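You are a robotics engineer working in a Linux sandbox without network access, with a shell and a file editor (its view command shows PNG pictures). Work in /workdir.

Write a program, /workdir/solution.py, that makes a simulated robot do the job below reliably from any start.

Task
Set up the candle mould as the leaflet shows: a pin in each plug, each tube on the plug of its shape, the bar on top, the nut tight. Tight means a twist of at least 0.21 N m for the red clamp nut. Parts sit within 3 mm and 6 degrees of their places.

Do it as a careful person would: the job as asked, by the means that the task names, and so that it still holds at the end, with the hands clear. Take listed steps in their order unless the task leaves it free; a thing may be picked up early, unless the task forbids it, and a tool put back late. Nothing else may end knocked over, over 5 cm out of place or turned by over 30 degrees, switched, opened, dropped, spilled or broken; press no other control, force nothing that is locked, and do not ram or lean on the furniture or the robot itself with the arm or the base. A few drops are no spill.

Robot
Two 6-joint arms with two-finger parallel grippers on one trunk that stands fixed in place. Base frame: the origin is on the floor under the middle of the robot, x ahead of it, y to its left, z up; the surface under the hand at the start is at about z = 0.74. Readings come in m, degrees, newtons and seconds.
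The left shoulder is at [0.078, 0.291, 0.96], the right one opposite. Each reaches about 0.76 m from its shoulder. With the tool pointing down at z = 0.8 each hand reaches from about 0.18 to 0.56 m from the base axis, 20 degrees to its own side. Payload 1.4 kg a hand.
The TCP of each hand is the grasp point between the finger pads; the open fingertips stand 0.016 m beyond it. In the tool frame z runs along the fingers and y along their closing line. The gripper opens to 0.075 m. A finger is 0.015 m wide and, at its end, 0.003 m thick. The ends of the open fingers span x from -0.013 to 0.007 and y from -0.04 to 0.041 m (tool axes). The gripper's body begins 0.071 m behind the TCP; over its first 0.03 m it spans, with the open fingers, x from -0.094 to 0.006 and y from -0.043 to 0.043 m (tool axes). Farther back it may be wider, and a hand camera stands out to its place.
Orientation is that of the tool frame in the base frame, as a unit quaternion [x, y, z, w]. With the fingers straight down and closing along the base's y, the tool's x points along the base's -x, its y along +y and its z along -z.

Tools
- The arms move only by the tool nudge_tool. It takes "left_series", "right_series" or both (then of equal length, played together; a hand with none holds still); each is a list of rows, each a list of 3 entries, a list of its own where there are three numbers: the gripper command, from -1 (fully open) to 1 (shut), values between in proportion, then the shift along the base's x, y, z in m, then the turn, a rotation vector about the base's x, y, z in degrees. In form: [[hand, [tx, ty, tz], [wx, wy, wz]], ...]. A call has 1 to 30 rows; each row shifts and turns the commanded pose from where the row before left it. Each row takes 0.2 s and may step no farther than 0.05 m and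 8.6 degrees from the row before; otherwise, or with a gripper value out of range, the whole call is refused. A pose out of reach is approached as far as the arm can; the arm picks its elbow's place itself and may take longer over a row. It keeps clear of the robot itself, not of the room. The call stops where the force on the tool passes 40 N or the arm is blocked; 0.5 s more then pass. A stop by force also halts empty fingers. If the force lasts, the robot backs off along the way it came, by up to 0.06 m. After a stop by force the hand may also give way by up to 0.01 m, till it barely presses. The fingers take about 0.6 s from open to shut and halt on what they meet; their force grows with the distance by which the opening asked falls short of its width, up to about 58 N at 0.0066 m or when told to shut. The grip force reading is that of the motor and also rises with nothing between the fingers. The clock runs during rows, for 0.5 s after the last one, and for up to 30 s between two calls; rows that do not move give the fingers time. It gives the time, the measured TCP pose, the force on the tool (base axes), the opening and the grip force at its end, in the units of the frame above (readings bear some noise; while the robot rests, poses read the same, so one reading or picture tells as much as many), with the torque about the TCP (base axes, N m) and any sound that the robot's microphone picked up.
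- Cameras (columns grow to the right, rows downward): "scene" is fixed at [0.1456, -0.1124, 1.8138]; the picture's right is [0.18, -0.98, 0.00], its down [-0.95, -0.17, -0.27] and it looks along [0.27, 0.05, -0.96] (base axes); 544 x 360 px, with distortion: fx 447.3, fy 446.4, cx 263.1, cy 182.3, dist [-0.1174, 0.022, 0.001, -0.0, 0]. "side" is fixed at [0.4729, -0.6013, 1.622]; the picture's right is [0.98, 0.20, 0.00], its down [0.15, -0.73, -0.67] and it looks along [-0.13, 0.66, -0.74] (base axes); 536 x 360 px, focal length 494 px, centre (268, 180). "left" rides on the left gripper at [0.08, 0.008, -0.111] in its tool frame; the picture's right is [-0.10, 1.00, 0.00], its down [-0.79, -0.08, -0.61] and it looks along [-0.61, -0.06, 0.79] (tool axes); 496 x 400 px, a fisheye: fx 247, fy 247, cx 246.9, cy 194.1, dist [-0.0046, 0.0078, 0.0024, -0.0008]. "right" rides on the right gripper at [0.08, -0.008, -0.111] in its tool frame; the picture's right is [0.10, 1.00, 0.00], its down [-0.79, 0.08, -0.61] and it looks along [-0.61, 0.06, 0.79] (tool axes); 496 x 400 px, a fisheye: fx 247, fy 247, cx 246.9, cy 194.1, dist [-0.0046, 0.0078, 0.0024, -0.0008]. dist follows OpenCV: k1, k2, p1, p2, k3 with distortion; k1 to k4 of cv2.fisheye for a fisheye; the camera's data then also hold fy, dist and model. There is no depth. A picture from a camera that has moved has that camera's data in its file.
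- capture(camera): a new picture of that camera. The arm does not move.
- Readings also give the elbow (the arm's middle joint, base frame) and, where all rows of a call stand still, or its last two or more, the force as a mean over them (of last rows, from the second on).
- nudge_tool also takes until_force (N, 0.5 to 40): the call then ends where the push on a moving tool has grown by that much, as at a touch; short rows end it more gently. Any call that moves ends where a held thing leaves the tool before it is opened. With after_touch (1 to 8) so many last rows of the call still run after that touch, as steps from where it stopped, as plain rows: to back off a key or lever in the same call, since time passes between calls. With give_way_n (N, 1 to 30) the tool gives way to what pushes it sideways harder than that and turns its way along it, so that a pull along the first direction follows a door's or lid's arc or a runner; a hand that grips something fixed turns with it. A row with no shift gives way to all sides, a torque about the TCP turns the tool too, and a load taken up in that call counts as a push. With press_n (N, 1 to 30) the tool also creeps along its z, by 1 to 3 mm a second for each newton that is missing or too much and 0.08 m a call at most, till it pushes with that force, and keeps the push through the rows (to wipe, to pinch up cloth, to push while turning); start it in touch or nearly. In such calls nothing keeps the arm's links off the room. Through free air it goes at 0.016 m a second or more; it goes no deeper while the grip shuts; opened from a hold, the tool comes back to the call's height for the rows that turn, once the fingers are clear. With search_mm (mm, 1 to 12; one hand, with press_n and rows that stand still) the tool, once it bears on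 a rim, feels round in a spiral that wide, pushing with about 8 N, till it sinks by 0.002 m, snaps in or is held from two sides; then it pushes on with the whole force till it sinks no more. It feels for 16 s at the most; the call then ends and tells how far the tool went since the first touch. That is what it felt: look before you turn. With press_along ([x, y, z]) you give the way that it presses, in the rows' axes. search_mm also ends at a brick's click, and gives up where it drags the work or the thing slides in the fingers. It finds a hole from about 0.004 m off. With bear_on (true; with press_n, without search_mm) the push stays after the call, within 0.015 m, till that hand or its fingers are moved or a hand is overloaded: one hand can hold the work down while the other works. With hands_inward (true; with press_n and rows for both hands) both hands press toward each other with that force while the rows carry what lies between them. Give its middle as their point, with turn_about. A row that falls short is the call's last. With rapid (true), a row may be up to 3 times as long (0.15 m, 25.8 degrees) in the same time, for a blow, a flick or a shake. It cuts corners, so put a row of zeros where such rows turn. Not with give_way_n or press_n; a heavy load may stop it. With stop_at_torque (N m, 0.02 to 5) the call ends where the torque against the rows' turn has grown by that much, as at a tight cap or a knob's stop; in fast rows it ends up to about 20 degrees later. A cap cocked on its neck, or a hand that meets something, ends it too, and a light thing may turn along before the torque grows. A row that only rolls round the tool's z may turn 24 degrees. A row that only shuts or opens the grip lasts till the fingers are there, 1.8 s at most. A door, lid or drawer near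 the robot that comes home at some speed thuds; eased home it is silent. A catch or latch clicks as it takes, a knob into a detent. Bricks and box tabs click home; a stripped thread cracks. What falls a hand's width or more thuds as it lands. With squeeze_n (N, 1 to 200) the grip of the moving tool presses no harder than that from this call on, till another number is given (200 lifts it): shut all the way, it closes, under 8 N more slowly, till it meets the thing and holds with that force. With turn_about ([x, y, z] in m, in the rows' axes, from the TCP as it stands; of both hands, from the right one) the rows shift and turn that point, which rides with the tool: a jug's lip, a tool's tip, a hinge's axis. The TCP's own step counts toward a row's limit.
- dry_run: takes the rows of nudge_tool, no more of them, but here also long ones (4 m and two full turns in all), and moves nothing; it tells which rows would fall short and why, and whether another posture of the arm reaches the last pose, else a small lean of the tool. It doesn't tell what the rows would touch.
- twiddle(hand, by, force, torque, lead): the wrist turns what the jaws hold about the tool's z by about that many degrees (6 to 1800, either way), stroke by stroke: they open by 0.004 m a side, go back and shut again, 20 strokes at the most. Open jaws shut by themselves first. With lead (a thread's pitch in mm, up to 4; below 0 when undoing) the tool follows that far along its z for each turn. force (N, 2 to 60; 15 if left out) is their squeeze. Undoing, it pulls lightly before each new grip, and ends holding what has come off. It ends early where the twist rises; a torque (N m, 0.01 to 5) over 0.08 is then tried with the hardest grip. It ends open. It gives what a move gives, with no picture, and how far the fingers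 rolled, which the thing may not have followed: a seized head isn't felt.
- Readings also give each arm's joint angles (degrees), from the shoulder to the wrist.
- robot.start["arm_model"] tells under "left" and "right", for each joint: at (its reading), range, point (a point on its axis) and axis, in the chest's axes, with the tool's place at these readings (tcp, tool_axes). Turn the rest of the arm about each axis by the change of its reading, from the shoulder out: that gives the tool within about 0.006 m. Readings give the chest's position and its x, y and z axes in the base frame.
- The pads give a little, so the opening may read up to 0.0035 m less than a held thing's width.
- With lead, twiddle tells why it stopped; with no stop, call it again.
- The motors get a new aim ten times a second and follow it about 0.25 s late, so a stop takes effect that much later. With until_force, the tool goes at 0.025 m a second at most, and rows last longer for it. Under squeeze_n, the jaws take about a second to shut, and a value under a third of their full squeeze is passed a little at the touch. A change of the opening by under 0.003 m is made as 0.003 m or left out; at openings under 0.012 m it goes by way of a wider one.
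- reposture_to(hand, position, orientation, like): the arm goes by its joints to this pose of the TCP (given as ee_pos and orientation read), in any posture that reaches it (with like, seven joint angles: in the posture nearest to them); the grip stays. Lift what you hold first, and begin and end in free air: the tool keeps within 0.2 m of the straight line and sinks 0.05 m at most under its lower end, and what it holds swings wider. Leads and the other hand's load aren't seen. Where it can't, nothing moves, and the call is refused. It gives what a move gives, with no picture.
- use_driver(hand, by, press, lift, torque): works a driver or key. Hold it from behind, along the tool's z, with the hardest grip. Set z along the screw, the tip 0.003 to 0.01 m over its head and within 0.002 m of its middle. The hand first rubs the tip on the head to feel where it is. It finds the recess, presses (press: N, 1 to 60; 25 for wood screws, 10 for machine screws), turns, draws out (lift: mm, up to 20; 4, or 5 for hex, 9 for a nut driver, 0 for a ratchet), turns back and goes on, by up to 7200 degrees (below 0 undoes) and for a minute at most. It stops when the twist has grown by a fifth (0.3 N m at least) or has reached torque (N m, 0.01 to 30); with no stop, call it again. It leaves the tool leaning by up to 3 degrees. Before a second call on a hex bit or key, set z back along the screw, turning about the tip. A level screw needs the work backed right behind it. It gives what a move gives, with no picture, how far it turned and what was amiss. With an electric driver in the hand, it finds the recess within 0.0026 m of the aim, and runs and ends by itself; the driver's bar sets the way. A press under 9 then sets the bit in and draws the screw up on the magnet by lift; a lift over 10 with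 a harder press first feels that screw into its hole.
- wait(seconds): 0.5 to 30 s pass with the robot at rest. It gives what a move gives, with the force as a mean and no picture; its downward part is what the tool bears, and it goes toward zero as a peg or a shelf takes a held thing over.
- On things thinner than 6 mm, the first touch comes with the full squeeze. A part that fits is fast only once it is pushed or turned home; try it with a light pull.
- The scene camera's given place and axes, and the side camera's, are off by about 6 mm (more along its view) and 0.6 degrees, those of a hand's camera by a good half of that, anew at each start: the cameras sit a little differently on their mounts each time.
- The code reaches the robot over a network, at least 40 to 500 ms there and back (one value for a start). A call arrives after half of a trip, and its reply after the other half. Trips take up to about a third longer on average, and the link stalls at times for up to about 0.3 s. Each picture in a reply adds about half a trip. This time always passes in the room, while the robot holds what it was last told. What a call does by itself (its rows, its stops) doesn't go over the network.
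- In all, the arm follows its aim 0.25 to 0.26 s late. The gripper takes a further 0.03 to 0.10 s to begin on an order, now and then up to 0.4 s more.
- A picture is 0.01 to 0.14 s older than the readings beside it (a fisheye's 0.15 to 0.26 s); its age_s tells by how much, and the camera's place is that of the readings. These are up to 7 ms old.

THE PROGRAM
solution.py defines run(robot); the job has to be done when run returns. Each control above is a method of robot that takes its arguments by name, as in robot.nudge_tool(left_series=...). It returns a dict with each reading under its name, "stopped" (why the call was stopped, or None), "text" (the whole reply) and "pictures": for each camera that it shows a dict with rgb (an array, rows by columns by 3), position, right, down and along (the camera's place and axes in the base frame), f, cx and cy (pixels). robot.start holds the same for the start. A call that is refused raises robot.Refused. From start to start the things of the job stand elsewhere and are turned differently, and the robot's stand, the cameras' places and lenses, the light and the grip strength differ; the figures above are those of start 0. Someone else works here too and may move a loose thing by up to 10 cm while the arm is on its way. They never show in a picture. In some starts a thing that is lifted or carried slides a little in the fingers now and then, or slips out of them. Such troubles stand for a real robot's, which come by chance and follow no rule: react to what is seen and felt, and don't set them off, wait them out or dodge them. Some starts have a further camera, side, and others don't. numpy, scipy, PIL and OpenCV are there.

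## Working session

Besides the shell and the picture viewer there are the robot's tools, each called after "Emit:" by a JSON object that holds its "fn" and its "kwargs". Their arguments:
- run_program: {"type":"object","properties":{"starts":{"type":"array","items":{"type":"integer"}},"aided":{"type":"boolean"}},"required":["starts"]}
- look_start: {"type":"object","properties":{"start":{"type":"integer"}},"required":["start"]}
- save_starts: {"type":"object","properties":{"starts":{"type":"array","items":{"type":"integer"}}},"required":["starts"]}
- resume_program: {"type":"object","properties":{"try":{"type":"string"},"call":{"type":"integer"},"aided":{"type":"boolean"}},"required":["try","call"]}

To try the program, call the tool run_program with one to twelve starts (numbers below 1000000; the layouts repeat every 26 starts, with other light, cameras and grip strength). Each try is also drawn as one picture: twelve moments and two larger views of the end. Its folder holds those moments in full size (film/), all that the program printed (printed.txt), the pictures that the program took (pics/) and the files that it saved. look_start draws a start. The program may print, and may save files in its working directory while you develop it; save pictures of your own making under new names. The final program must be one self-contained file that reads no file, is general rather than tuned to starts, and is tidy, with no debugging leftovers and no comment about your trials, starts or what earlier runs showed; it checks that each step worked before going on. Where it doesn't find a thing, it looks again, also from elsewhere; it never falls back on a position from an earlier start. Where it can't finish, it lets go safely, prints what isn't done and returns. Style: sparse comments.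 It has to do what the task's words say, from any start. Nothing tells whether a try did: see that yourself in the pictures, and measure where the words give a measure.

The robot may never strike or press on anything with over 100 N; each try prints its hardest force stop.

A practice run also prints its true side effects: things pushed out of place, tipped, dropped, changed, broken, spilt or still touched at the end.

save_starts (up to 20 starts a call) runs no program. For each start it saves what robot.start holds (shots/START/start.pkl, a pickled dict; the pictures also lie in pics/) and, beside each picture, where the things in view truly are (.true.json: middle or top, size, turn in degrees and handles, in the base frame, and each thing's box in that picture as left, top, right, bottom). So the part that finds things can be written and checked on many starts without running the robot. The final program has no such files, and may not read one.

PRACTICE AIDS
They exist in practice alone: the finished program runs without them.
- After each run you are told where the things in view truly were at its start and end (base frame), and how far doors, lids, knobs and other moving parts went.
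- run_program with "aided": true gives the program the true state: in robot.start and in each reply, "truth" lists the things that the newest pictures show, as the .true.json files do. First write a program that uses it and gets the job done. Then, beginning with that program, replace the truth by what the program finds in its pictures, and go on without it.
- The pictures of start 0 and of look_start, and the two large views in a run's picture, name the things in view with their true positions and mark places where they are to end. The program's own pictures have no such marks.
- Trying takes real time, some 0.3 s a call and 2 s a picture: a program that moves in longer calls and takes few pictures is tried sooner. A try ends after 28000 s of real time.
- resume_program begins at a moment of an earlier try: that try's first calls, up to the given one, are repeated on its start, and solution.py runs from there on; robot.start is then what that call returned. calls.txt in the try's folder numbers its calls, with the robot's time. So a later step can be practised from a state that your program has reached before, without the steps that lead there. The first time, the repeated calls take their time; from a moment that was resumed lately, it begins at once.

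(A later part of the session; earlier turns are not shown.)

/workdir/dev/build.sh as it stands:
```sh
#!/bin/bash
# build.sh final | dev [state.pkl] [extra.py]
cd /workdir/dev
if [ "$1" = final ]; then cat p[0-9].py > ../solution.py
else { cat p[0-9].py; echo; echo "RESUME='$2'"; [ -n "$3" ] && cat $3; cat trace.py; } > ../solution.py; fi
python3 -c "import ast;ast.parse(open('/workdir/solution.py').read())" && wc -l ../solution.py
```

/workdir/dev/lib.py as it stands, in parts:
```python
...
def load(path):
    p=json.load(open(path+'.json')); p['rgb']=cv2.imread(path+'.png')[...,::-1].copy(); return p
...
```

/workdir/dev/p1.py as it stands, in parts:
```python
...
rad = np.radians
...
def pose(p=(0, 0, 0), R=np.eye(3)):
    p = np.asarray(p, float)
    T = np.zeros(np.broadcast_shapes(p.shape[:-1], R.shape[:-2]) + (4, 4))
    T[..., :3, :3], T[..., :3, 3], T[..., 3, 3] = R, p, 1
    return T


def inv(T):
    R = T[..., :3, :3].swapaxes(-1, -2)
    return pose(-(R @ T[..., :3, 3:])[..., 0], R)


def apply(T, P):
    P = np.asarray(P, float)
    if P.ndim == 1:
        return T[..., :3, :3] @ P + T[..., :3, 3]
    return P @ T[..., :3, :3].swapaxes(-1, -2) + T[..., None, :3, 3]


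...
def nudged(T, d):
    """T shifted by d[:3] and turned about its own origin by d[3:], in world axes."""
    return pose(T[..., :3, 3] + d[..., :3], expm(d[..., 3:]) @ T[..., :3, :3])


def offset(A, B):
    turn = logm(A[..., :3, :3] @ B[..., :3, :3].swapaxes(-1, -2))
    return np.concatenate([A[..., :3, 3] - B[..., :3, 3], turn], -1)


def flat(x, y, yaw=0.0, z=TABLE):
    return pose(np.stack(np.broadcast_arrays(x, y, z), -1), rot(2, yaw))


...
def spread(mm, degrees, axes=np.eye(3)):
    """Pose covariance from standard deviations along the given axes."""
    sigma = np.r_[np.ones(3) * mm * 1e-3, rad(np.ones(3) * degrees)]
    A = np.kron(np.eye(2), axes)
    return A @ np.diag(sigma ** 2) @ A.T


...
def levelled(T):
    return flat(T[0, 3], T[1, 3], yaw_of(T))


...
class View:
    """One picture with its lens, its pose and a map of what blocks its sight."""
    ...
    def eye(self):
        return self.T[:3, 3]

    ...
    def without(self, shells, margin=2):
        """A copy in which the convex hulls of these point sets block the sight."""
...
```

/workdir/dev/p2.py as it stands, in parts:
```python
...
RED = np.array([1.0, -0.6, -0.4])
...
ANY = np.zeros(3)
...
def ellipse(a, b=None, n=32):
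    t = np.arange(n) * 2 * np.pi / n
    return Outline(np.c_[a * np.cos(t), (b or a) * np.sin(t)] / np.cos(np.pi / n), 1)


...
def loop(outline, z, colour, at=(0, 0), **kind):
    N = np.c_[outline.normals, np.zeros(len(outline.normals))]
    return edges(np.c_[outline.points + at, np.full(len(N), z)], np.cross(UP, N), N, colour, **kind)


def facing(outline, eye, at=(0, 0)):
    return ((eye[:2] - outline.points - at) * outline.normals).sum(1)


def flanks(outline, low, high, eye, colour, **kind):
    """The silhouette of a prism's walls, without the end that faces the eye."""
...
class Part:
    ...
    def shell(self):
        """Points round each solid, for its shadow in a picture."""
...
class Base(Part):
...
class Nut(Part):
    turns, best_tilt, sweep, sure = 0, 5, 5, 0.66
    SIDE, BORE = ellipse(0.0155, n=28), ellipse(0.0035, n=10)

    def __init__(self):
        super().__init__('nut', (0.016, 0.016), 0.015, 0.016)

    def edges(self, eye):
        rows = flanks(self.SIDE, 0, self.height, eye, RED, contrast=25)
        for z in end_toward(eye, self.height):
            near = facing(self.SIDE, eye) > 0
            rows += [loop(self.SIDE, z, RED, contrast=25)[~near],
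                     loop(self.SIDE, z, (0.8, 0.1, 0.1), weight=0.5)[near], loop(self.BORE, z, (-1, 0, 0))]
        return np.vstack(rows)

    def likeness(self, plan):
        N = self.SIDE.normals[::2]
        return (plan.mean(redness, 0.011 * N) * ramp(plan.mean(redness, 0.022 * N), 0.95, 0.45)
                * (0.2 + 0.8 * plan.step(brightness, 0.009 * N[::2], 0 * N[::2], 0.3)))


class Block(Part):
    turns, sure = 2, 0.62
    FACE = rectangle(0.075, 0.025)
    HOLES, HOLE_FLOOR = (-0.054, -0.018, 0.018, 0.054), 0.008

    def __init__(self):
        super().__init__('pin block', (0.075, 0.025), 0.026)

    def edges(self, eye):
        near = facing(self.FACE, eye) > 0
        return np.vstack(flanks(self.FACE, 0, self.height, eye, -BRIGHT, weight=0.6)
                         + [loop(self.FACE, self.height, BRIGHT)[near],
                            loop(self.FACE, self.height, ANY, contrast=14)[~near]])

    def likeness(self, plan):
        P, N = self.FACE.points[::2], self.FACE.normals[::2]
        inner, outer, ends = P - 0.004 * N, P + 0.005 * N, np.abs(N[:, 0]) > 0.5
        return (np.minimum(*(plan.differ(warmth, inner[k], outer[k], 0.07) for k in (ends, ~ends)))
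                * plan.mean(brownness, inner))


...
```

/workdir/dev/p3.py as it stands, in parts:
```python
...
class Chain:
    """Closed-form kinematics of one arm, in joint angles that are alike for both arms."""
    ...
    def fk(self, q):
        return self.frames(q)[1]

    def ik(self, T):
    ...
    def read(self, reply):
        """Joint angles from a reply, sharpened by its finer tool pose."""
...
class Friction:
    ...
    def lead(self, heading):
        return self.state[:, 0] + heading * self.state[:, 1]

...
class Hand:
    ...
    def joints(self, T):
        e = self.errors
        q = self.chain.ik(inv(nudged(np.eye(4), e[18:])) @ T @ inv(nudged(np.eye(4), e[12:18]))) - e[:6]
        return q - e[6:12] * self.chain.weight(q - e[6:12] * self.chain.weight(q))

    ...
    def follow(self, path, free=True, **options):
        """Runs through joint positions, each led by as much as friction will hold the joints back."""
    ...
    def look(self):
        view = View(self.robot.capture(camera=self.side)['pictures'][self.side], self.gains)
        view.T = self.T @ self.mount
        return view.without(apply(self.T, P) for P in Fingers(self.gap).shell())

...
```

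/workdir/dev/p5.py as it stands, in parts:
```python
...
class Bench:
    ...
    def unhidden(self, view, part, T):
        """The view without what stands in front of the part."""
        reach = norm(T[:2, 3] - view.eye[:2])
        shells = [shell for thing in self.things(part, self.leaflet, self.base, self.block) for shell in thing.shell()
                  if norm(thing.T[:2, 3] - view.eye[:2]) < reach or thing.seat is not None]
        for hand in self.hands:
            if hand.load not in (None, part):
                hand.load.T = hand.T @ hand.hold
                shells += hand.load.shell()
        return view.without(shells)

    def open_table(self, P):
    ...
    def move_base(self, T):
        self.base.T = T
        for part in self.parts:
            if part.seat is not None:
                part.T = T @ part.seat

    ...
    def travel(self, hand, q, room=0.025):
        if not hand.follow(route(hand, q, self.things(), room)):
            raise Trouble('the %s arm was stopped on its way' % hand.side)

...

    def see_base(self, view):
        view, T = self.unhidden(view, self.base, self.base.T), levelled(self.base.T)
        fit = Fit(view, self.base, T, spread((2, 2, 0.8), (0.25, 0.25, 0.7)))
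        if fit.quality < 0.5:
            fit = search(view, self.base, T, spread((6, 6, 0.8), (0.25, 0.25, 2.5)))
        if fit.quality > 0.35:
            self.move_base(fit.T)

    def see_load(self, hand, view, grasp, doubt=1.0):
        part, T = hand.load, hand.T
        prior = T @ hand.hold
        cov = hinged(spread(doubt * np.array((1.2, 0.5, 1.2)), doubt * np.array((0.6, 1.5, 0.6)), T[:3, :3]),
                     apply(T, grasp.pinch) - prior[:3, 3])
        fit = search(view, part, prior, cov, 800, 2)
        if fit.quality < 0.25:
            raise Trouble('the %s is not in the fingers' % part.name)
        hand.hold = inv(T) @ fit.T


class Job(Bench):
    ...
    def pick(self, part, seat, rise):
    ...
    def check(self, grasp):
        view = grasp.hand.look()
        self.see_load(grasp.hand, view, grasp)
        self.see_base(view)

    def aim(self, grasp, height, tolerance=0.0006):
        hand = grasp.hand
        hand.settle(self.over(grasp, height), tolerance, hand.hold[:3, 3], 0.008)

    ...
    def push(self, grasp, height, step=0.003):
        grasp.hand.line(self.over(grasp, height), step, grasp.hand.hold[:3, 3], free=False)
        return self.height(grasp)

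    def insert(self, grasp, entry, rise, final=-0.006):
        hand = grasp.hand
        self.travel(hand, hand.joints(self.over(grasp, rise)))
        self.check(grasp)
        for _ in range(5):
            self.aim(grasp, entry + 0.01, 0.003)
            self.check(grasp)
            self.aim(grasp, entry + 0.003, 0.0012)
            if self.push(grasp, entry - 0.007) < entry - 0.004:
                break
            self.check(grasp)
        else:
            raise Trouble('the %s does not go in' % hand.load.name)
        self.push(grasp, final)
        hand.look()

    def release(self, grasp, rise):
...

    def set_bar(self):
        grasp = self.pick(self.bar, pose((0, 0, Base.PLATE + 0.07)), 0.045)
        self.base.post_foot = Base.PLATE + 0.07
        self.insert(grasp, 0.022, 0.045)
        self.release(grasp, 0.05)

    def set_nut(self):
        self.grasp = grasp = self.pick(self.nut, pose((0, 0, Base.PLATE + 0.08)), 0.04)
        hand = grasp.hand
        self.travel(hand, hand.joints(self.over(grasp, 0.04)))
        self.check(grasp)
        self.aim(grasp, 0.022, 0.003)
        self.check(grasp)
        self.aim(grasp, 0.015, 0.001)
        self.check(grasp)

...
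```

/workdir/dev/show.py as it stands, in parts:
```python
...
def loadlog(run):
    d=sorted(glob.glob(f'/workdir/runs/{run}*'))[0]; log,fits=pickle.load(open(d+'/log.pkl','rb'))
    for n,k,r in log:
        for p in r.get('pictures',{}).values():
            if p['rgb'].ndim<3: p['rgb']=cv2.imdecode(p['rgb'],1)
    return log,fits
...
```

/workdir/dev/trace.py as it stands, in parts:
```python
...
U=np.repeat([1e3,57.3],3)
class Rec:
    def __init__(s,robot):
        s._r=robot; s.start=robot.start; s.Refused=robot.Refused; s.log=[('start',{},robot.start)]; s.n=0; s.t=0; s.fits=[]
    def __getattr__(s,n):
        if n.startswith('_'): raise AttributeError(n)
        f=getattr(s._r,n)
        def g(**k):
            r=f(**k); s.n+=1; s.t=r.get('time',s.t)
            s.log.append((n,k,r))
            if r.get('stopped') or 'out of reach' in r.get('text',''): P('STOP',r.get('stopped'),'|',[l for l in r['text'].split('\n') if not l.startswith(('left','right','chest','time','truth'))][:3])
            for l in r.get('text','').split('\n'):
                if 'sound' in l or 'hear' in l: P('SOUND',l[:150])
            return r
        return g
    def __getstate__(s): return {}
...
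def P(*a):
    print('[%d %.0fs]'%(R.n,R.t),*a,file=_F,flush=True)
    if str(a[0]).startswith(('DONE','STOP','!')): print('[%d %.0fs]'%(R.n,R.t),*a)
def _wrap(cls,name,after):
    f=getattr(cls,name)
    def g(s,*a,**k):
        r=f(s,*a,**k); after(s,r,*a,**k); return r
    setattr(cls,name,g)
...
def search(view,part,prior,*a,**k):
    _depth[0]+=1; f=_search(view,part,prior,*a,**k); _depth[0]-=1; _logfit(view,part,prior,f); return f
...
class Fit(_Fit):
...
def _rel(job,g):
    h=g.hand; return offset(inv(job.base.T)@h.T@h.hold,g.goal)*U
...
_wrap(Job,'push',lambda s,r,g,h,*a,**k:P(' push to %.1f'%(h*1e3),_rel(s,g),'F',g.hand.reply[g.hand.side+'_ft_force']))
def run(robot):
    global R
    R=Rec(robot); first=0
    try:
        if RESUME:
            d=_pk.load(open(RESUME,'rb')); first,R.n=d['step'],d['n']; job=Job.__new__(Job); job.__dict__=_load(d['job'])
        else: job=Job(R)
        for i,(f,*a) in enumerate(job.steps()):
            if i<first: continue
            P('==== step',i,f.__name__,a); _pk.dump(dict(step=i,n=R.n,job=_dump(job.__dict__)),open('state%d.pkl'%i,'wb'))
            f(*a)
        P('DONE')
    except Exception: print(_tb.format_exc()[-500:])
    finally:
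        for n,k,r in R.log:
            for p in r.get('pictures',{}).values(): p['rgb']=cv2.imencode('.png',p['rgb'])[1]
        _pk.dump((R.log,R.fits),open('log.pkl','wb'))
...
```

```bash
cd /workdir/dev; cat > k2.py <<'E'
from show import *
np.set_printoptions(precision=2)
rows=[]
for run in ('010_start8','010_start0','010_start2'):
  log,fits=loadlog(run); st=log[0][2]
  for s in('left','right'):
    ch=Chain(st,s); aim=ch.fk(ch.read(st))
    for i,(n,k,rep) in enumerate(log):
        if n!='nudge_tool' or s+'_series' not in k: continue
        for g,t,w in k[s+'_series']: aim=nudged(aim,np.r_[t,rad(w)])
        q=ch.read(rep); J=offset(ch.fk(q+1e-6*np.eye(6)),ch.fk(q)).T/1e-6
        rows.append((np.linalg.inv(J.T)*(ch.ik(aim)-q),np.r_[rep[s+'_ft_force'],rep[s+'_wrist_torque']],ch.ik(aim)-q))
A=np.array([r[0] for r in rows]); W=np.array([r[1] for r in rows])
for sl in (slice(0,3),slice(3,6)):
    a=A[:,sl].reshape(-1,6); w=W[:,sl].ravel(); c=np.linalg.lstsq(a,w,rcond=None)[0]; print(c,(a@c-w).reshape(-1,3).std(0),W[:,sl].std(0))
print(log[60][2]['text'] if log[60][0]=='nudge_tool' else log[61][2]['text'])
E
python3 k2.py
```

```text
[-32.6  -28.34 -19.89   1.46   4.69  -0.96] [1.59 1.3  1.12] [2.28 1.77 1.69]
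[ 0.28  0.95 -0.26 -1.52 -3.34 -3.26] [0.03 0.04 0.03] [0.04 0.05 0.03]
time: 128.1
left_ee_pos: [0.2266, 0.503, 1.0775]
left_orientation: [-0.412, 0.881, 0.108, 0.207]
left_ft_force: [-0.3, 1.4, 0.2]
left_mean force: [0.25, -0.12, -0.24]
left_wrist_torque: [0.02, -0.06, -0.02]
left_finger_gap: 0.075
left_grip_force: 0.1
left_joint angles: [-49.9, -13.4, 0.0, 95.1, 71.2, 91.1, -0.1]
left_elbow: [0.033, 0.268, 1.217]
right_ee_pos: [0.5248, -0.0504, 0.8856]
right_orientation: [-0.109, 0.952, 0.07, 0.279]
right_ft_force: [-0.8, -0.6, -2.8]
right_mean force: [-1.21, -0.73, -1.88]
right_wrist_torque: [-0.01, -0.06, -0.02]
right_finger_gap: 0.0195
right_grip_force: 0.1
right_joint angles: [28.5, 38.9, 0.0, 77.5, 30.5, 94.4, 14.1]
right_elbow: [0.2229, -0.2111, 1.165]
right joints allow a turn about the tool's z of: [100.0, -130.0]
chest position: [0.0001, -0.0001, 0.9599]
chest axes: [[1.0, 0.0, 0.0], [0.0, 1.0, 0.0], [0.0, 0.0, 1.0]]
```

```bash
cd /workdir/dev; cat > k3.py <<'E'
from show import *
np.set_printoptions(precision=2)
log,fits=loadlog('010_start8'); st=log[0][2]
for s,c,miss in(('left',145,[-5.1,.1,-9.8,0,1.4,0]),('left',144,[-4.6,.3,-10.2,0,1.4,0]),('left',167,[-2.7,.2,-5.2,.2,.8,0]),('left',168,[-3.1,.9,-3.9,.2,.9,0]),('right',222,[-1.5,-2.7,-3.2,-.8,.4,0]),('right',223,[-1.5,-2.5,-3.3,-.9,.4,.2]),('right',247,[-1.9,-1,-3.4,-.2,.2,0])):
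    ch=Chain(st,s); q=ch.read(log[c][2]); J=offset(ch.fk(q+1e-6*np.eye(6)),ch.fk(q)).T/1e-6
    dq=np.linalg.solve(J,np.array(miss)/np.repeat([1e3,57.3],3)); print(c,np.degrees(dq),J[2],-J[2]/dq,log[c][2].get(s+'_mean force'),log[c][2][s+'_ft_force'])
for c in (153,154,175,176,201,202,233,234,256,261,266,267): print(c,[log[c][2].get(s+'_mean force') for s in('left','right')])
E
python3 k3.py
```

```text
145 [ 0.01  0.8   0.74 -0.13  0.02  0.01] [ 0.   -0.46 -0.27 -0.02  0.04 -0.  ] [  -0.     33.02   20.79  -10.46 -121.24   34.02] None [-0.8, -0.5, -2.2]
144 [ 0.04  1.01  0.44 -0.03  0.03  0.03] [ 0.   -0.47 -0.27 -0.03  0.04 -0.  ] [ -0.    26.54  35.59 -65.64 -92.51   5.72] None [0.5, -0.2, -2.7]
167 [-0.06  0.51  0.11  0.2  -0.04 -0.04] [ 0.   -0.48 -0.31 -0.09  0.01 -0.  ] [  0.    54.46 161.61  25.09  10.21  -1.98] None [0.1, -0.7, -2.2]
168 [0.03 0.32 0.09 0.52 0.02 0.01] [ 0.   -0.48 -0.32 -0.09  0.01 -0.  ] [ -0.    86.58 209.11   9.43 -16.46   6.42] None [0.1, 0.7, -2.7]
222 [ 0.01  0.23 -0.04  0.71  0.05 -0.02] [ 0.   -0.57 -0.34 -0.1  -0.01  0.  ] [  -0.    143.79 -504.      7.73    7.76    3.87] None [-1.1, -1.6, -3.2]
223 [ 0.02  0.41 -0.39  0.97 -0.01 -0.21] [ 0.   -0.57 -0.34 -0.09 -0.01  0.  ] [ -0.    79.03 -50.92   5.43 -27.23   0.34] None [-0.9, -1.7, -3.2]
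247 [ 0.09  0.21  0.49 -0.45  0.02  0.09] [ 0.   -0.42 -0.25 -0.04 -0.03  0.  ] [ -0.   114.72  29.32  -4.64  72.31  -0.67] None [0.2, -0.8, -3.5]
153 [None, None]
154 [None, None]
175 [None, None]
176 [None, None]
201 [None, None]
202 [None, None]
233 [None, None]
234 [None, None]
256 [None, None]
261 [None, None]
266 [None, None]
267 [None, None]
```

```bash
cd /workdir/dev; tail -14 ../runs/010_start0/trace.txt; tail -12 ../runs/010_start2/trace.txt; python3 show.py 010_start0 168 170 177 -z 1.15; cp /tmp/a.png /tmp/b.png;  python3 show.py 010_start2 86 88 110 -z 1.15; python3 -c "
import cv2,numpy as np
cv2.imwrite('/tmp/a.png',np.vstack([cv2.imread('/tmp/b.png'),cv2.imread('/tmp/a.png')]))"
```

```text
[169 347s]     fit square tube q 0.54 sup 47 [ 1.4  0.5  0.8  0.3 -0.1  2.2]
[169 347s]     fit square tube q 0.21 sup 19 [1.  0.4 0.2 0.1 0.  3.7]
[170 350s]    line True [-0.3  0.  -3.4 -0.2  0.2  0.1]
[170 350s]   settled 0.004
[171 350s]     fit square tube q 0.60 sup 52 [ 0.2  0.1  0.8  0.3 -0.1  2.6]
[171 350s]     fit square tube q 0.17 sup 15 [ 3.  -1.   0.2  0.1 -0.1 -7.7]
[171 350s]   settled 0.002
[172 353s]    line True [-0.6 -0.5 -1.4 -0.5  0.2  0.4]
[173 355s]    line True [ 0.7  0.4  0.9 -0.4 -0.2 -0.1]
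[173 355s]   settled 0.0012
[174 357s]   gap 0.0 -> 41.7 force 28.5
[175 360s]    line True [-1.9 -0.1 -0.4 -0.   0.3  0. ]
[176 362s]    line True [-2.  -0.2 -0.6 -0.   0.1 -0. ]
[177 362s]     fit square tube q 0.21 sup 14 [-3.6 -0.8  0.1 -0.   1.4 -0.1]
[100 190s]   settled 0.0012
[101 192s]    line True [ 0.3  1.   2.5  0.1 -0.1  0.1]
[101 192s]  push to 9.0 [ 1.  -0.3 11.5 -0.1 -0.1  0.1] F [2.5, 2.4, 1.1]
[102 194s]    line True [ 0.1  1.6  4.1 -0.4  0.4  0.1]
[102 194s]  push to -6.0 [ 1.6 -0.  -1.9  0.4  0.4  0.1] F [-3.5, -1.9, 2.8]
[105 197s]   gap 14.0 -> 13.8 force 0.0
[106 200s]    line True [ 0.4  0.5 -2.3 -0.  -0.   0. ]
[107 200s]     fit base q 0.63 sup 92 [-0.9  1.9  0.6  0.1  0.2  0.2]
[107 200s] ==== step 4 set_pin [0]
[107 200s] choose pin cost 2.1 right tilt 45
[108 202s]   gap 20.0 -> 19.8 force 0.1
[110 206s]     fit pin block q 0.75 sup 23 [ 0.1  1.  -1.1 -0.1  0.1 -1.4]
```

View /tmp/a.png

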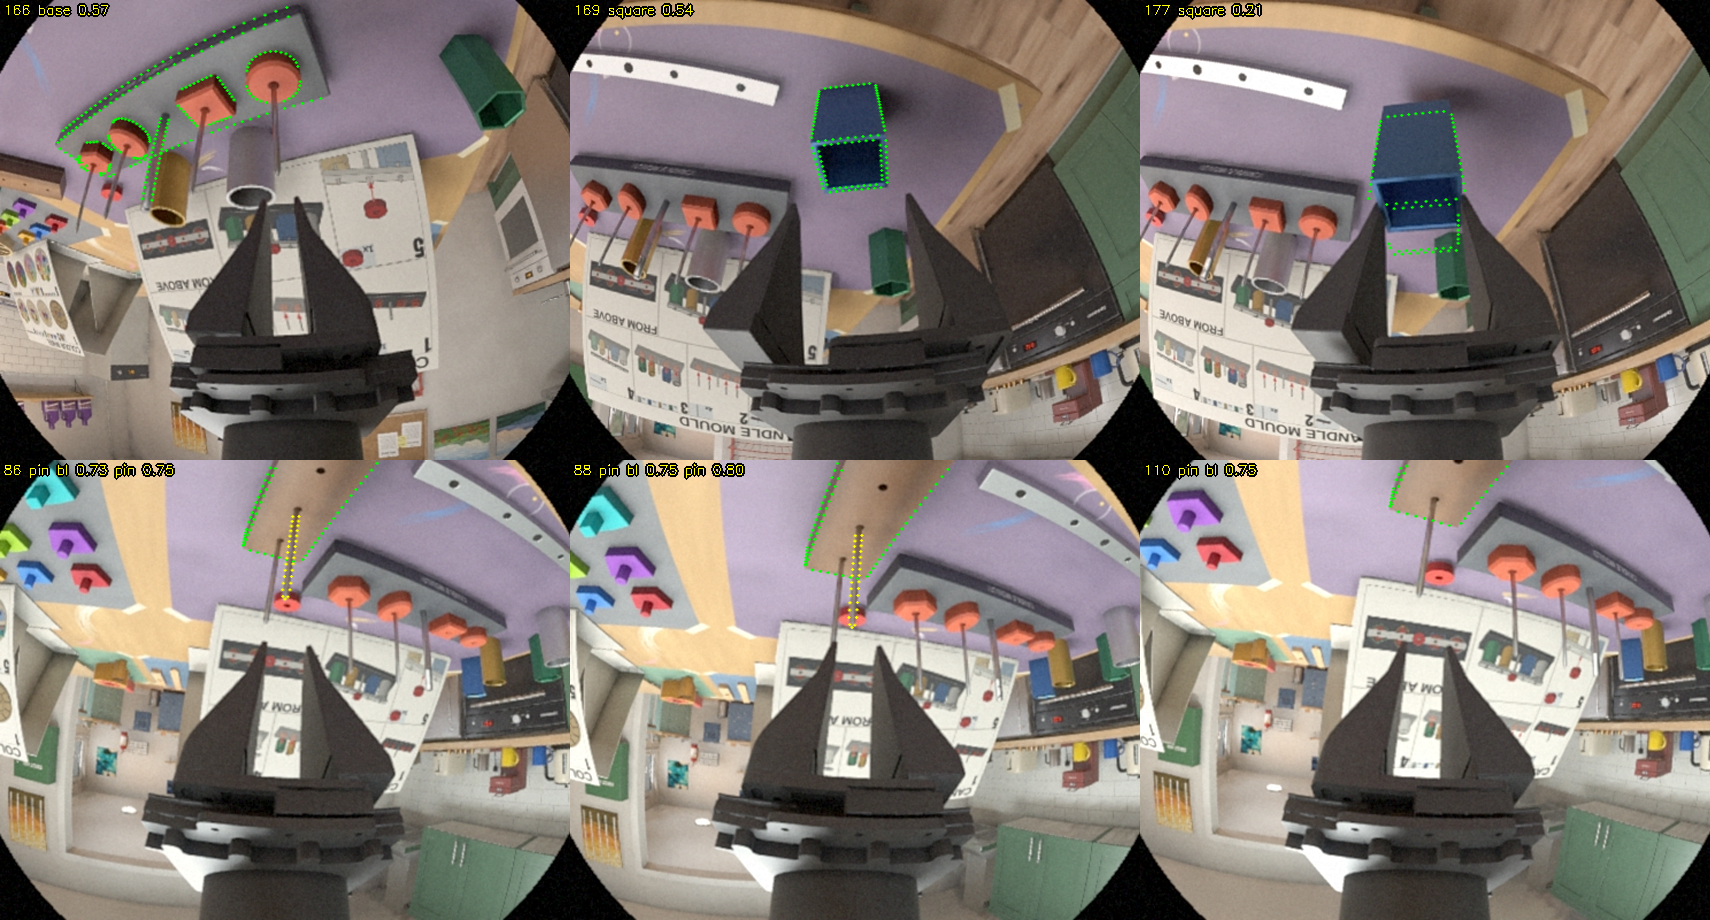

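```bash
cd /workdir/dev
cat > n1.py <<'E'
from show import *
log,fits=loadlog('010_start8')
class N(Nut):
    def __init__(s,foot,r,b): super().__init__(); s.foot=foot; s.SIDE=ellipse(r,n=28); s.BORE=ellipse(b,n=10)
    def edges(self, eye):
        rows = flanks(self.SIDE, self.foot, self.height, eye, RED, contrast=25)
        near = facing(self.SIDE, eye) > 0
        z=self.height
        return np.vstack(rows+[loop(self.SIDE, z, RED, contrast=25)[~near], loop(self.SIDE, z, (0.8, 0.1, 0.1), weight=0.5)[near], loop(self.BORE, z, (-1, 0, 0))])
import io
for c in (275,277):
    v=View(list(log[c][2]['pictures'].values())[0]); t=[t for t in log[c][2]['truth'] if 'nut' in t['name']][0]
    f0=search(v,N(.004,.0155,.004),flat(*t['centre'][:2]),spread((8,8,4),(2,2,.1)))
    for foot,r,b in [(f,.0155,.004) for f in(.003,.0035,.004,.0045,.005,.0055)]+[(.004,r,.004) for r in (.015,.016)]+[(.004,.0155,b) for b in(.0035,.0038,.0043)]:
        f=Fit(v,N(foot,r,b),f0.T,spread((8,8,1),(1.5,1.5,.1))); print(c,foot,r,b,'%.3f'%f.quality)
E
python3 n1.py
```

```text
275 0.003 0.0155 0.004 0.709
275 0.0035 0.0155 0.004 0.744
275 0.004 0.0155 0.004 0.765
275 0.0045 0.0155 0.004 0.765
275 0.005 0.0155 0.004 0.732
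275 0.0055 0.0155 0.004 0.696
275 0.004 0.015 0.004 0.706
275 0.004 0.016 0.004 0.726
275 0.004 0.0155 0.0035 0.685
275 0.004 0.0155 0.0038 0.755
275 0.004 0.0155 0.0043 0.714
277 0.003 0.0155 0.004 0.524
277 0.0035 0.0155 0.004 0.553
277 0.004 0.0155 0.004 0.562
277 0.0045 0.0155 0.004 0.548
277 0.005 0.0155 0.004 0.518
277 0.0055 0.0155 0.004 0.497
277 0.004 0.015 0.004 0.547
277 0.004 0.016 0.004 0.528
277 0.004 0.0155 0.0035 0.497
277 0.004 0.0155 0.0038 0.536
277 0.004 0.0155 0.0043 0.534
```

```bash
cd /workdir/dev; python3 - <<'E'
s=open('p2.py').read()
s=s.replace('''    SIDE, BORE = ellipse(0.0155, n=28), ellipse(0.0035, n=10)
''','''    SIDE, BORE, BOSS = ellipse(0.0155, n=28), ellipse(0.004, n=10), 0.004
''').replace("rows = flanks(self.SIDE, 0, self.height, eye, RED, contrast=25)","rows = flanks(self.SIDE, self.BOSS, self.height, eye, RED, contrast=25)")
s=s.replace('''        super().__init__('nut', (0.016, 0.016), 0.015, 0.016)
''','''        super().__init__('nut', (0.016, 0.016), 0.015, 0.016)

    def pinches(self, tilt):
        return [(0.0025 + 0.006 * np.cos(tilt) + 0.006 * abs(np.sin(tilt)), (-0.001, 0, 0.01), 0)]
''')
s=s.replace('''class Block(Part):''','''class Crown:
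    """What shows of the mould from close above: the rims of its tubes, the post and the bar."""
    name = 'crown'

    def __init__(self, parts):
        self.tubes = [part for part in parts if isinstance(part, Tube) and part.seat is not None]
        self.bar = next((part for part in parts if isinstance(part, Bar) and part.seat is not None), None)

    def edges(self, eye):
        foot = Base.PLATE + (0.08 if self.bar else 0.07)
        rows = flanks(Base.POST, foot, Base.POST_TOP - 0.001, eye, ANY, weight=2)[-2:]
        for part in self.tubes + [self.bar] * bool(self.bar):
            own = part.edges(apply(inv(part.seat), eye))
            own = own[own[:, 2] > part.height - 1e-4]
            own[:, :3], own[:, 13] = apply(part.seat, own[:, :3]), 0.3 * own[:, 13]
            own[:, 3:9] = (own[:, 3:9].reshape(-1, 3) @ part.seat[:3, :3].T).reshape(-1, 6)
            rows.append(own)
        return np.vstack(rows)


class Block(Part):''')
open('p2.py','w').write(s)
s=open('p5.py').read()
a=s.index("    def see_base("); b=s.index("    def see_load(")
s=s[:a]+'''    def see_base(self, view):
        low, T = self.unhidden(view, self.base, self.base.T), levelled(self.base.T)
        cov = spread((2, 2, 0.8), (0.25, 0.25, 0.7))
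        fit = Fit(low, self.base, T, cov)
        if fit.quality < 0.5 and fit.support > 25:
            fit = search(low, self.base, T, spread((6, 6, 0.8), (0.25, 0.25, 2.5)))
        if fit.quality > 0.35:
            T, cov = fit.T, fit.cov + spread(0.2, 0.05)
        if any(tube.seat is not None for tube in self.tubes):
            fit = Fit(view.without(self.loads()), Crown(self.parts), T, cov)
            T = fit.T if fit.quality > 0.35 else T
        self.move_base(T)

'''+s[b:]
s=s.replace('''        for hand in self.hands:
            if hand.load not in (None, part):
                hand.load.T = hand.T @ hand.hold
                shells += hand.load.shell()
        return view.without(shells)
''','''        return view.without(shells + self.loads())

    def loads(self):
        shells = []
        for hand in self.hands:
            if hand.load is not None:
                hand.load.T = hand.T @ hand.hold
                shells += hand.load.shell()
        return shells
''')
a=s.index("    def set_bar("); b=s.index("    def set_nut(")
s=s[:a]+'''    def wiggle(self, grasp, low, degrees):
        hand, t = grasp.hand, np.linspace(0, 1, 25)[1:]
        height = self.height(grasp)
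        path = [self.base.T @ flat(0.0015 * np.sin(4 * np.pi * s), 0, rad(degrees) * np.sin(6 * np.pi * s), height + (low - height) * min(1, 0.4 + s))
                @ grasp.goal @ inv(hand.hold) for s in t]
        hand.follow(hand.joints(np.array(path)), free=False)
        return self.height(grasp)

    def set_bar(self):
        grasp = self.pick(self.bar, pose((0, 0, Base.PLATE + 0.07)), 0.045)
        hand = grasp.hand
        self.travel(hand, hand.joints(self.base.T @ pose((0, 0.025, 0.045)) @ grasp.goal @ inv(hand.hold)))
        self.check(grasp)
        self.aim(grasp, 0.034, 0.002)
        self.check(grasp)
        self.aim(grasp, 0.025, 0.001)
        self.push(grasp, 0.013)
        hand.look()
        for _ in range(3):
            self.wiggle(grasp, max(self.height(grasp) - 0.011, -0.004), 3)
            hand.look()
            if self.push(grasp, max(self.height(grasp) - 0.01, -0.003)) < 0.002:
                break
        self.release(grasp, 0.05)

'''+s[b:]
s=s.replace("self.push(grasp, final)\n        hand.look()","self.push(grasp, final)").replace("final=-0.006","final=-0.003")
open('p5.py','w').write(s)
s=open('trace.py').read()
s=s.replace("            s.log.append((n,k,r))","            s.log.append((n,k,r))\n            if n=='capture' and WATCH: P('      truth',[(t['name'][-4:],t['centre'],t['yaw'],t['tilt']) for t in r.get('truth',[]) if any(w in t['name'] for w in WATCH)])")
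s=s.replace("class Rec:","WATCH=globals().get('WATCH',())\nclass Rec:")
s=s.replace("def run(robot):","_wrap(Job,'wiggle',lambda s,r,g,h,*a,**k:P(' wiggle to %.1f'%(h*1e3),_rel(s,g),'F',g.hand.reply[g.hand.side+'_ft_force']))\ndef run(robot):")
open('trace.py','w').write(s)
E
cat > x_nut.py <<'E'
WATCH=('wick bar','nut','wick pin','base')
Nut.sweep=0; Nut.best_tilt=-25
E
./build.sh dev /workdir/runs/010_start8/state9.pkl x_nut.py; sed -n 237,241p ../runs/010_start8/calls.txt
```

```text
1528 ../solution.py
237 431.4 s nudge_tool
238 434.4 s nudge_tool
239 434.6 s capture
240 436.2 s nudge_tool
241 439.7 s nudge_tool
```

Emit:
{"fn": "resume_program", "kwargs": {"try": "010_start8", "call": 239, "aided": true}}

```text
start 8: the program ran to its end; ended at 530 s after 53 calls; force stops 0; side effects: mould nut is still touched; picture: runs/011_start8/film.png
truly, at the start (base frame, m): wick pin middle [0.364, -0.192, 0.793], turned -102.0 degrees; wick pin middle [0.399, -0.199, 0.793], turned -102.0 degrees; wick pin middle [0.434, -0.207, 0.793], turned -102.0 degrees; wick pin middle [0.47, -0.214, 0.793], turned -102.0 degrees; round mould tube middle [0.432, 0.268, 0.775], turned 111.0 degrees; square mould tube middle [0.552, 0.245, 0.775], turned -58.0 degrees; oval mould tube middle [0.553, 0.171, 0.775], turned -105.0 degrees; hexagonal mould tube middle [0.351, 0.221, 0.775], turned -87.0 degrees; wick bar middle [0.352, 0.035, 0.745], turned -83.0 degrees; red clamp nut middle [0.541, -0.261, 0.747], turned 30.0 degrees; orange ring tile middle [0.349, -0.477, 0.754], turned -82.0 degrees; green ring tile middle [0.349, -0.389, 0.754], turned -98.0 degrees; indigo ring tile middle [0.349, -0.565, 0.754], turned -82.0 degrees; yellow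 ring tile middle [0.423, -0.477, 0.754], turned -98.0 degrees; teal ring tile middle [0.423, -0.389, 0.754], turned -86.0 degrees; magenta ring tile middle [0.423, -0.565, 0.754], turned -98.0 degrees
truly, at the end (base frame, m): wick pin middle [0.478, -0.105, 0.805], turned -60.0 degrees; wick pin middle [0.477, -0.048, 0.805], turned -75.0 degrees; wick pin middle [0.48, 0.04, 0.805], turned -75.0 degrees; wick pin middle [0.478, 0.094, 0.805], turned -86.0 degrees; round mould tube middle [0.48, 0.095, 0.795], turned 23.0 degrees; square mould tube middle [0.48, 0.039, 0.795], turned -90.0 degrees; oval mould tube middle [0.48, -0.049, 0.795], turned -89.0 degrees; hexagonal mould tube middle [0.48, -0.105, 0.795], turned -91.0 degrees; wick bar middle [0.482, -0.005, 0.852], turned -92.0 degrees; red clamp nut middle [0.481, -0.004, 0.868], turned 44.0 degrees; candle mould base middle [0.48, -0.005, 0.796], turned -90.0 degrees; leaflet middle [0.709, 0.018, 0.873], turned -89.0 degrees; wick pin block middle [0.415, -0.203, 0.753], turned -103.0 degrees; violet ring tile middle [0.497, -0.389, 0.754], turned -90.0 degrees; teal ring tile middle [0.423, -0.389, 0.754], turned -86.0 degrees; red ring tile middle [0.571, -0.389, 0.754], turned -86.0 degrees
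[292 530s] DONE
```

```bash
cd /workdir/dev; grep -v "settled" ../runs/011_start8/trace.txt | sed -n '/gap 0.0/,$p' | sed "s/'//g" | cut -c1-290 | head -64
```

```text
[246 446s]   gap 0.0 -> 17.1 force 54.9
[247 449s]    line True [-3.1 -2.2 -4.7 -0.5  0.6 -0. ]
[248 450s]    line True [-2.7 -2.5 -4.2 -0.4  0.3  0. ]
[249 450s]       truth [( pin, [0.478, -0.105, 0.805], -60.0, 3), ( pin, [0.479, -0.048, 0.805], -75.0, 2), ( pin, [0.482, 0.039, 0.805], -75.0, 3), ( pin, [0.479, 0.094, 0.805], -92.0, 2), ( bar, [0.347, 0.031, 0.786], -83.0, 1), ( nut, [0.541, -0.261, 0.747], 30.0, 0), (base, [0.48, -0.0
[249 450s]     fit bar q 0.56 sup 45 [-0.1 -0.6 -0.3  0.3 -0.  -0. ]
[251 454s]       truth [( pin, [0.478, -0.105, 0.805], -60.0, 3), ( pin, [0.479, -0.048, 0.805], -75.0, 2), ( pin, [0.482, 0.039, 0.805], -75.0, 3), ( pin, [0.479, 0.094, 0.805], -92.0, 2), ( bar, [0.453, -0.006, 0.877], -90.0, 1), ( nut, [0.541, -0.261, 0.747], 30.0, 0), (base, [0.48, -0.
[251 454s]     fit bar q 0.66 sup 52 [ 0.1 -0.3  0.2 -0.2  0.   0. ]
[251 454s]     fit base q 0.68 sup 4 [ 1.8  0.   0.1 -0.   0.   0.3]
[251 454s]     fit crown q 0.60 sup 37 [0.  0.  1.  0.2 0.2 0. ]
[251 454s]  check [ 0.  27.6 41.4  0.3  0.6 -0.3] gap 0.0171 hold [ 1.2  0.1 -0.5  0.1 -0.   0. ]
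[252 456s]    line True [-1.2  0.   1.9 -0.3 -0.1 -0.2]
[253 456s]       truth [( pin, [0.478, -0.105, 0.805], -60.0, 3), ( pin, [0.479, -0.048, 0.805], -75.0, 2), ( pin, [0.482, 0.039, 0.805], -75.0, 3), ( pin, [0.479, 0.094, 0.805], -92.0, 2), ( bar, [0.479, -0.006, 0.873], -90.0, 1), ( nut, [0.541, -0.261, 0.747], 30.0, 0), (base, [0.48, -0.
[253 456s]     fit bar q 0.68 sup 54 [ 0.  -0.1  0.1 -0.   0.  -0. ]
[253 456s]     fit base q 0.54 sup 9 [-0.1 -0.  -0.4 -0.  -0.  -0. ]
[253 456s]     fit crown q 0.50 sup 8 [-0.  -0.6  0.4  0.   0.  -0.1]
[253 456s]  check [ 0.3  0.6 37.1  0.1  0.2 -0.2] gap 0.0171 hold [ 1.3  0.  -0.6  0.1 -0.   0. ]
[254 458s]    line True [-0.5 -0.3 -3.  -0.4 -0.1  0.1]
[255 460s]    line True [-0.9 -0.5 -1.  -0.2 -0.2  0.1]
[256 461s]    line True [-0.6  0.2  0.1 -0.1 -0.4  0.1]
[257 463s]    line True [-0.6  0.3  8.  -0.3 -0.1  0.1]
[257 463s]  push to 13.0 [ 0.3  0.6 21.  -0.1  0.3  0.1] F [-5.7, -4.5, 0.5]
[258 463s]       truth [( pin, [0.478, -0.105, 0.805], -60.0, 3), ( pin, [0.479, -0.048, 0.805], -75.0, 2), ( pin, [0.482, 0.039, 0.805], -75.0, 3), ( pin, [0.479, 0.094, 0.805], -92.0, 3), ( bar, [0.48, -0.007, 0.857], -90.0, 1), ( nut, [0.541, -0.261, 0.747], 30.0, 0), (base, [0.48, -0.0
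[259 469s]  wiggle to 10.0 [ 3.2 -0.4 18.6 -0.3 -0.6  0.3] F [-6.3, -4.2, -0.8]
[260 469s]       truth [( pin, [0.481, -0.106, 0.805], -60.0, 1), ( pin, [0.479, -0.047, 0.805], -76.0, 3), ( pin, [0.482, 0.039, 0.805], -75.0, 3), ( pin, [0.479, 0.093, 0.805], -91.0, 3), ( bar, [0.481, -0.004, 0.855], -90.0, 0), ( nut, [0.541, -0.261, 0.747], 30.0, 0), (base, [0.48, -0.
[261 472s]    line True [ 0.6  2.5  9.9  0.4 -0.3  0.2]
[261 472s]  push to 8.6 [ 2.5 -0.6 18.4 -0.3 -0.4  0.2] F [-3.6, -2.6, 1.5]
[262 477s]  wiggle to 7.4 [ 3.5  0.  18.  -0.4 -0.7  0. ] F [-9.8, -6.2, 1.4]
[263 477s]       truth [( pin, [0.479, -0.105, 0.805], -60.0, 1), ( pin, [0.479, -0.047, 0.805], -74.0, 3), ( pin, [0.482, 0.039, 0.805], -75.0, 2), ( pin, [0.478, 0.094, 0.805], -90.0, 3), ( bar, [0.481, -0.004, 0.855], -90.0, 1), ( nut, [0.541, -0.261, 0.747], 30.0, 0), (base, [0.48, -0.
[264 480s]    line True [ 0.3  2.9 10.2  0.4 -0.5 -0. ]
[264 480s]  push to 8.0 [ 2.9 -0.3 18.2 -0.5 -0.4 -0. ] F [-1.3, -0.3, 3.1]
[265 485s]  wiggle to 7.2 [ 3.6 -0.1 18.7 -0.3 -0.6 -0.1] F [0.1, -0.6, 3.5]
[266 485s]       truth [( pin, [0.481, -0.106, 0.805], -60.0, 2), ( pin, [0.479, -0.047, 0.805], -74.0, 3), ( pin, [0.482, 0.04, 0.805], -75.0, 2), ( pin, [0.478, 0.094, 0.805], -87.0, 3), ( bar, [0.481, -0.004, 0.855], -91.0, 0), ( nut, [0.541, -0.261, 0.747], 30.0, 0), (base, [0.48, -0.0
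[267 488s]    line True [ 0.2  3.1  9.9  0.4 -0.2 -0.1]
[267 488s]  push to 8.7 [ 3.1 -0.2 18.6 -0.2 -0.4 -0.1] F [-2.4, -1.3, 2.8]
[269 490s]   gap 25.0 -> 25.1 force 0.1
[270 493s]    line True [ 2.6  1.7  3.6  0.5 -0.8  0.1]
[271 493s]       truth [( pin, [0.478, -0.105, 0.805], -60.0, 3), ( pin, [0.479, -0.048, 0.805], -74.0, 3), ( pin, [0.479, 0.04, 0.805], -75.0, 1), ( pin, [0.478, 0.094, 0.805], -87.0, 3), ( bar, [0.483, -0.005, 0.852], -91.0, 33), ( nut, [0.541, -0.261, 0.747], 30.0, 0), (base, [0.48, -0.
[271 493s]     fit base q 0.46 sup 8 [-0.8  0.6 -0.1  0.  -0.   0.1]
[271 493s]     fit crown q 0.30 sup 27 [-0.1  0.2  0.4 -0.1 -0.1 -0.1]
[271 493s] ==== step 10 set_nut []
[271 493s] choose nut cost 3.5 right tilt 20
[272 495s]   gap 48.0 -> 47.9 force 0.1
[275 505s]       truth [( pin, [0.478, -0.105, 0.805], -60.0, 3), ( pin, [0.479, -0.048, 0.805], -74.0, 3), ( pin, [0.479, 0.04, 0.805], -75.0, 1), ( pin, [0.478, 0.094, 0.805], -87.0, 3), ( bar, [0.483, -0.005, 0.852], -91.0, 33), ( nut, [0.541, -0.261, 0.747], 30.0, 0), (lock, [0.415, -0
[275 505s]     fit nut q 0.86 sup 40 [ 0.6  0.7  0.1 -0.1 -0.   0. ]
[275 505s]     fit nut q 0.19 sup 5 [ 9.   4.4 -0.1 -0.   0.  -0. ]
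[276 507s]    line True [ 2.1  0.4  1.1  0.5 -0.2 -0. ]
[277 507s]       truth [( pin, [0.478, -0.105, 0.805], -60.0, 3), ( pin, [0.479, -0.048, 0.805], -74.0, 3), ( pin, [0.479, 0.04, 0.805], -75.0, 1), ( pin, [0.478, 0.094, 0.805], -87.0, 3), ( bar, [0.483, -0.005, 0.852], -91.0, 33), ( nut, [0.541, -0.261, 0.747], 30.0, 0), (lock, [0.415, -0
[277 507s]     fit nut q 0.82 sup 38 [ 0.   0.8  0.5 -0.1 -0.  -0.2]
[277 507s]     fit nut q 0.06 sup 3 [-0.7 -1.   0.   0.  -0.   0. ]
[278 509s]    line True [-1.2  0.3  0.9  0.5  0.6  0.2]
[279 511s]    line True [-0.5  0.4  0.2  0.4  0.2  0.1]
[280 513s]   gap 0.0 -> 29.6 force 26.1
[281 515s]    line True [-0.1  0.3  0.6 -0.1 -0.5 -0.5]
[282 517s]    line True [ 0.8  0.2  2.2 -0.  -0.3  0. ]
[283 517s]       truth [( pin, [0.478, -0.105, 0.805], -60.0, 3), ( pin, [0.479, -0.048, 0.805], -74.0, 3), ( pin, [0.479, 0.04, 0.805], -75.0, 1), ( pin, [0.478, 0.094, 0.805], -87.0, 3), ( bar, [0.483, -0.005, 0.852], -91.0, 33), ( nut, [0.542, -0.261, 0.801], 29.0, 1), (lock, [0.415, -0
[283 517s]     fit nut q 0.59 sup 20 [ 0.2 -0.2  0.4 -2.1 -0.2 -0. ]
[285 522s]       truth [( pin, [0.478, -0.105, 0.805], -60.0, 3), ( pin, [0.479, -0.048, 0.805], -74.0, 3), ( pin, [0.479, 0.04, 0.805], -75.0, 1), ( pin, [0.478, 0.094, 0.805], -87.0, 3), ( bar, [0.483, -0.005, 0.852], -91.0, 33), ( nut, [0.477, -0.004, 0.889], 45.0, 2), (base, [0.48, -0.
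[285 522s]     fit nut q 0.70 sup 23 [-0.  -0.2  0.4 -1.3 -0.4 -0. ]
[285 522s]     fit base q 0.45 sup 9 [ 1.4  0.3 -0.2 -0.   0.  -0.1]
[285 522s]     fit crown q 0.27 sup 17 [ 0.  -0.2  0.3  0.1  0.   0.1]
[285 522s]  check [ 0.1  2.5 41.7 -0.7  0.9  0.2] gap 0.0296 hold [ 0.1  0.1 -0.6 -0.2 -3.4 -0.1]
[286 524s]    line True [-1.1 -1.2  0.2  0.1  0.2 -0.1]
[287 524s]       truth [( pin, [0.478, -0.105, 0.805], -60.0, 3), ( pin, [0.478, -0.048, 0.805], -74.0, 3), ( pin, [0.479, 0.04, 0.805], -75.0, 1), ( pin, [0.478, 0.094, 0.805], -87.0, 3), ( bar, [0.482, -0.005, 0.852], -91.0, 32), ( nut, [0.479, -0.006, 0.869], 44.0, 3), (base, [0.48, -0.
[287 524s]     fit nut q 0.70 sup 22 [ 0.  -0.2  0.1 -0.7 -0.3  0. ]
```

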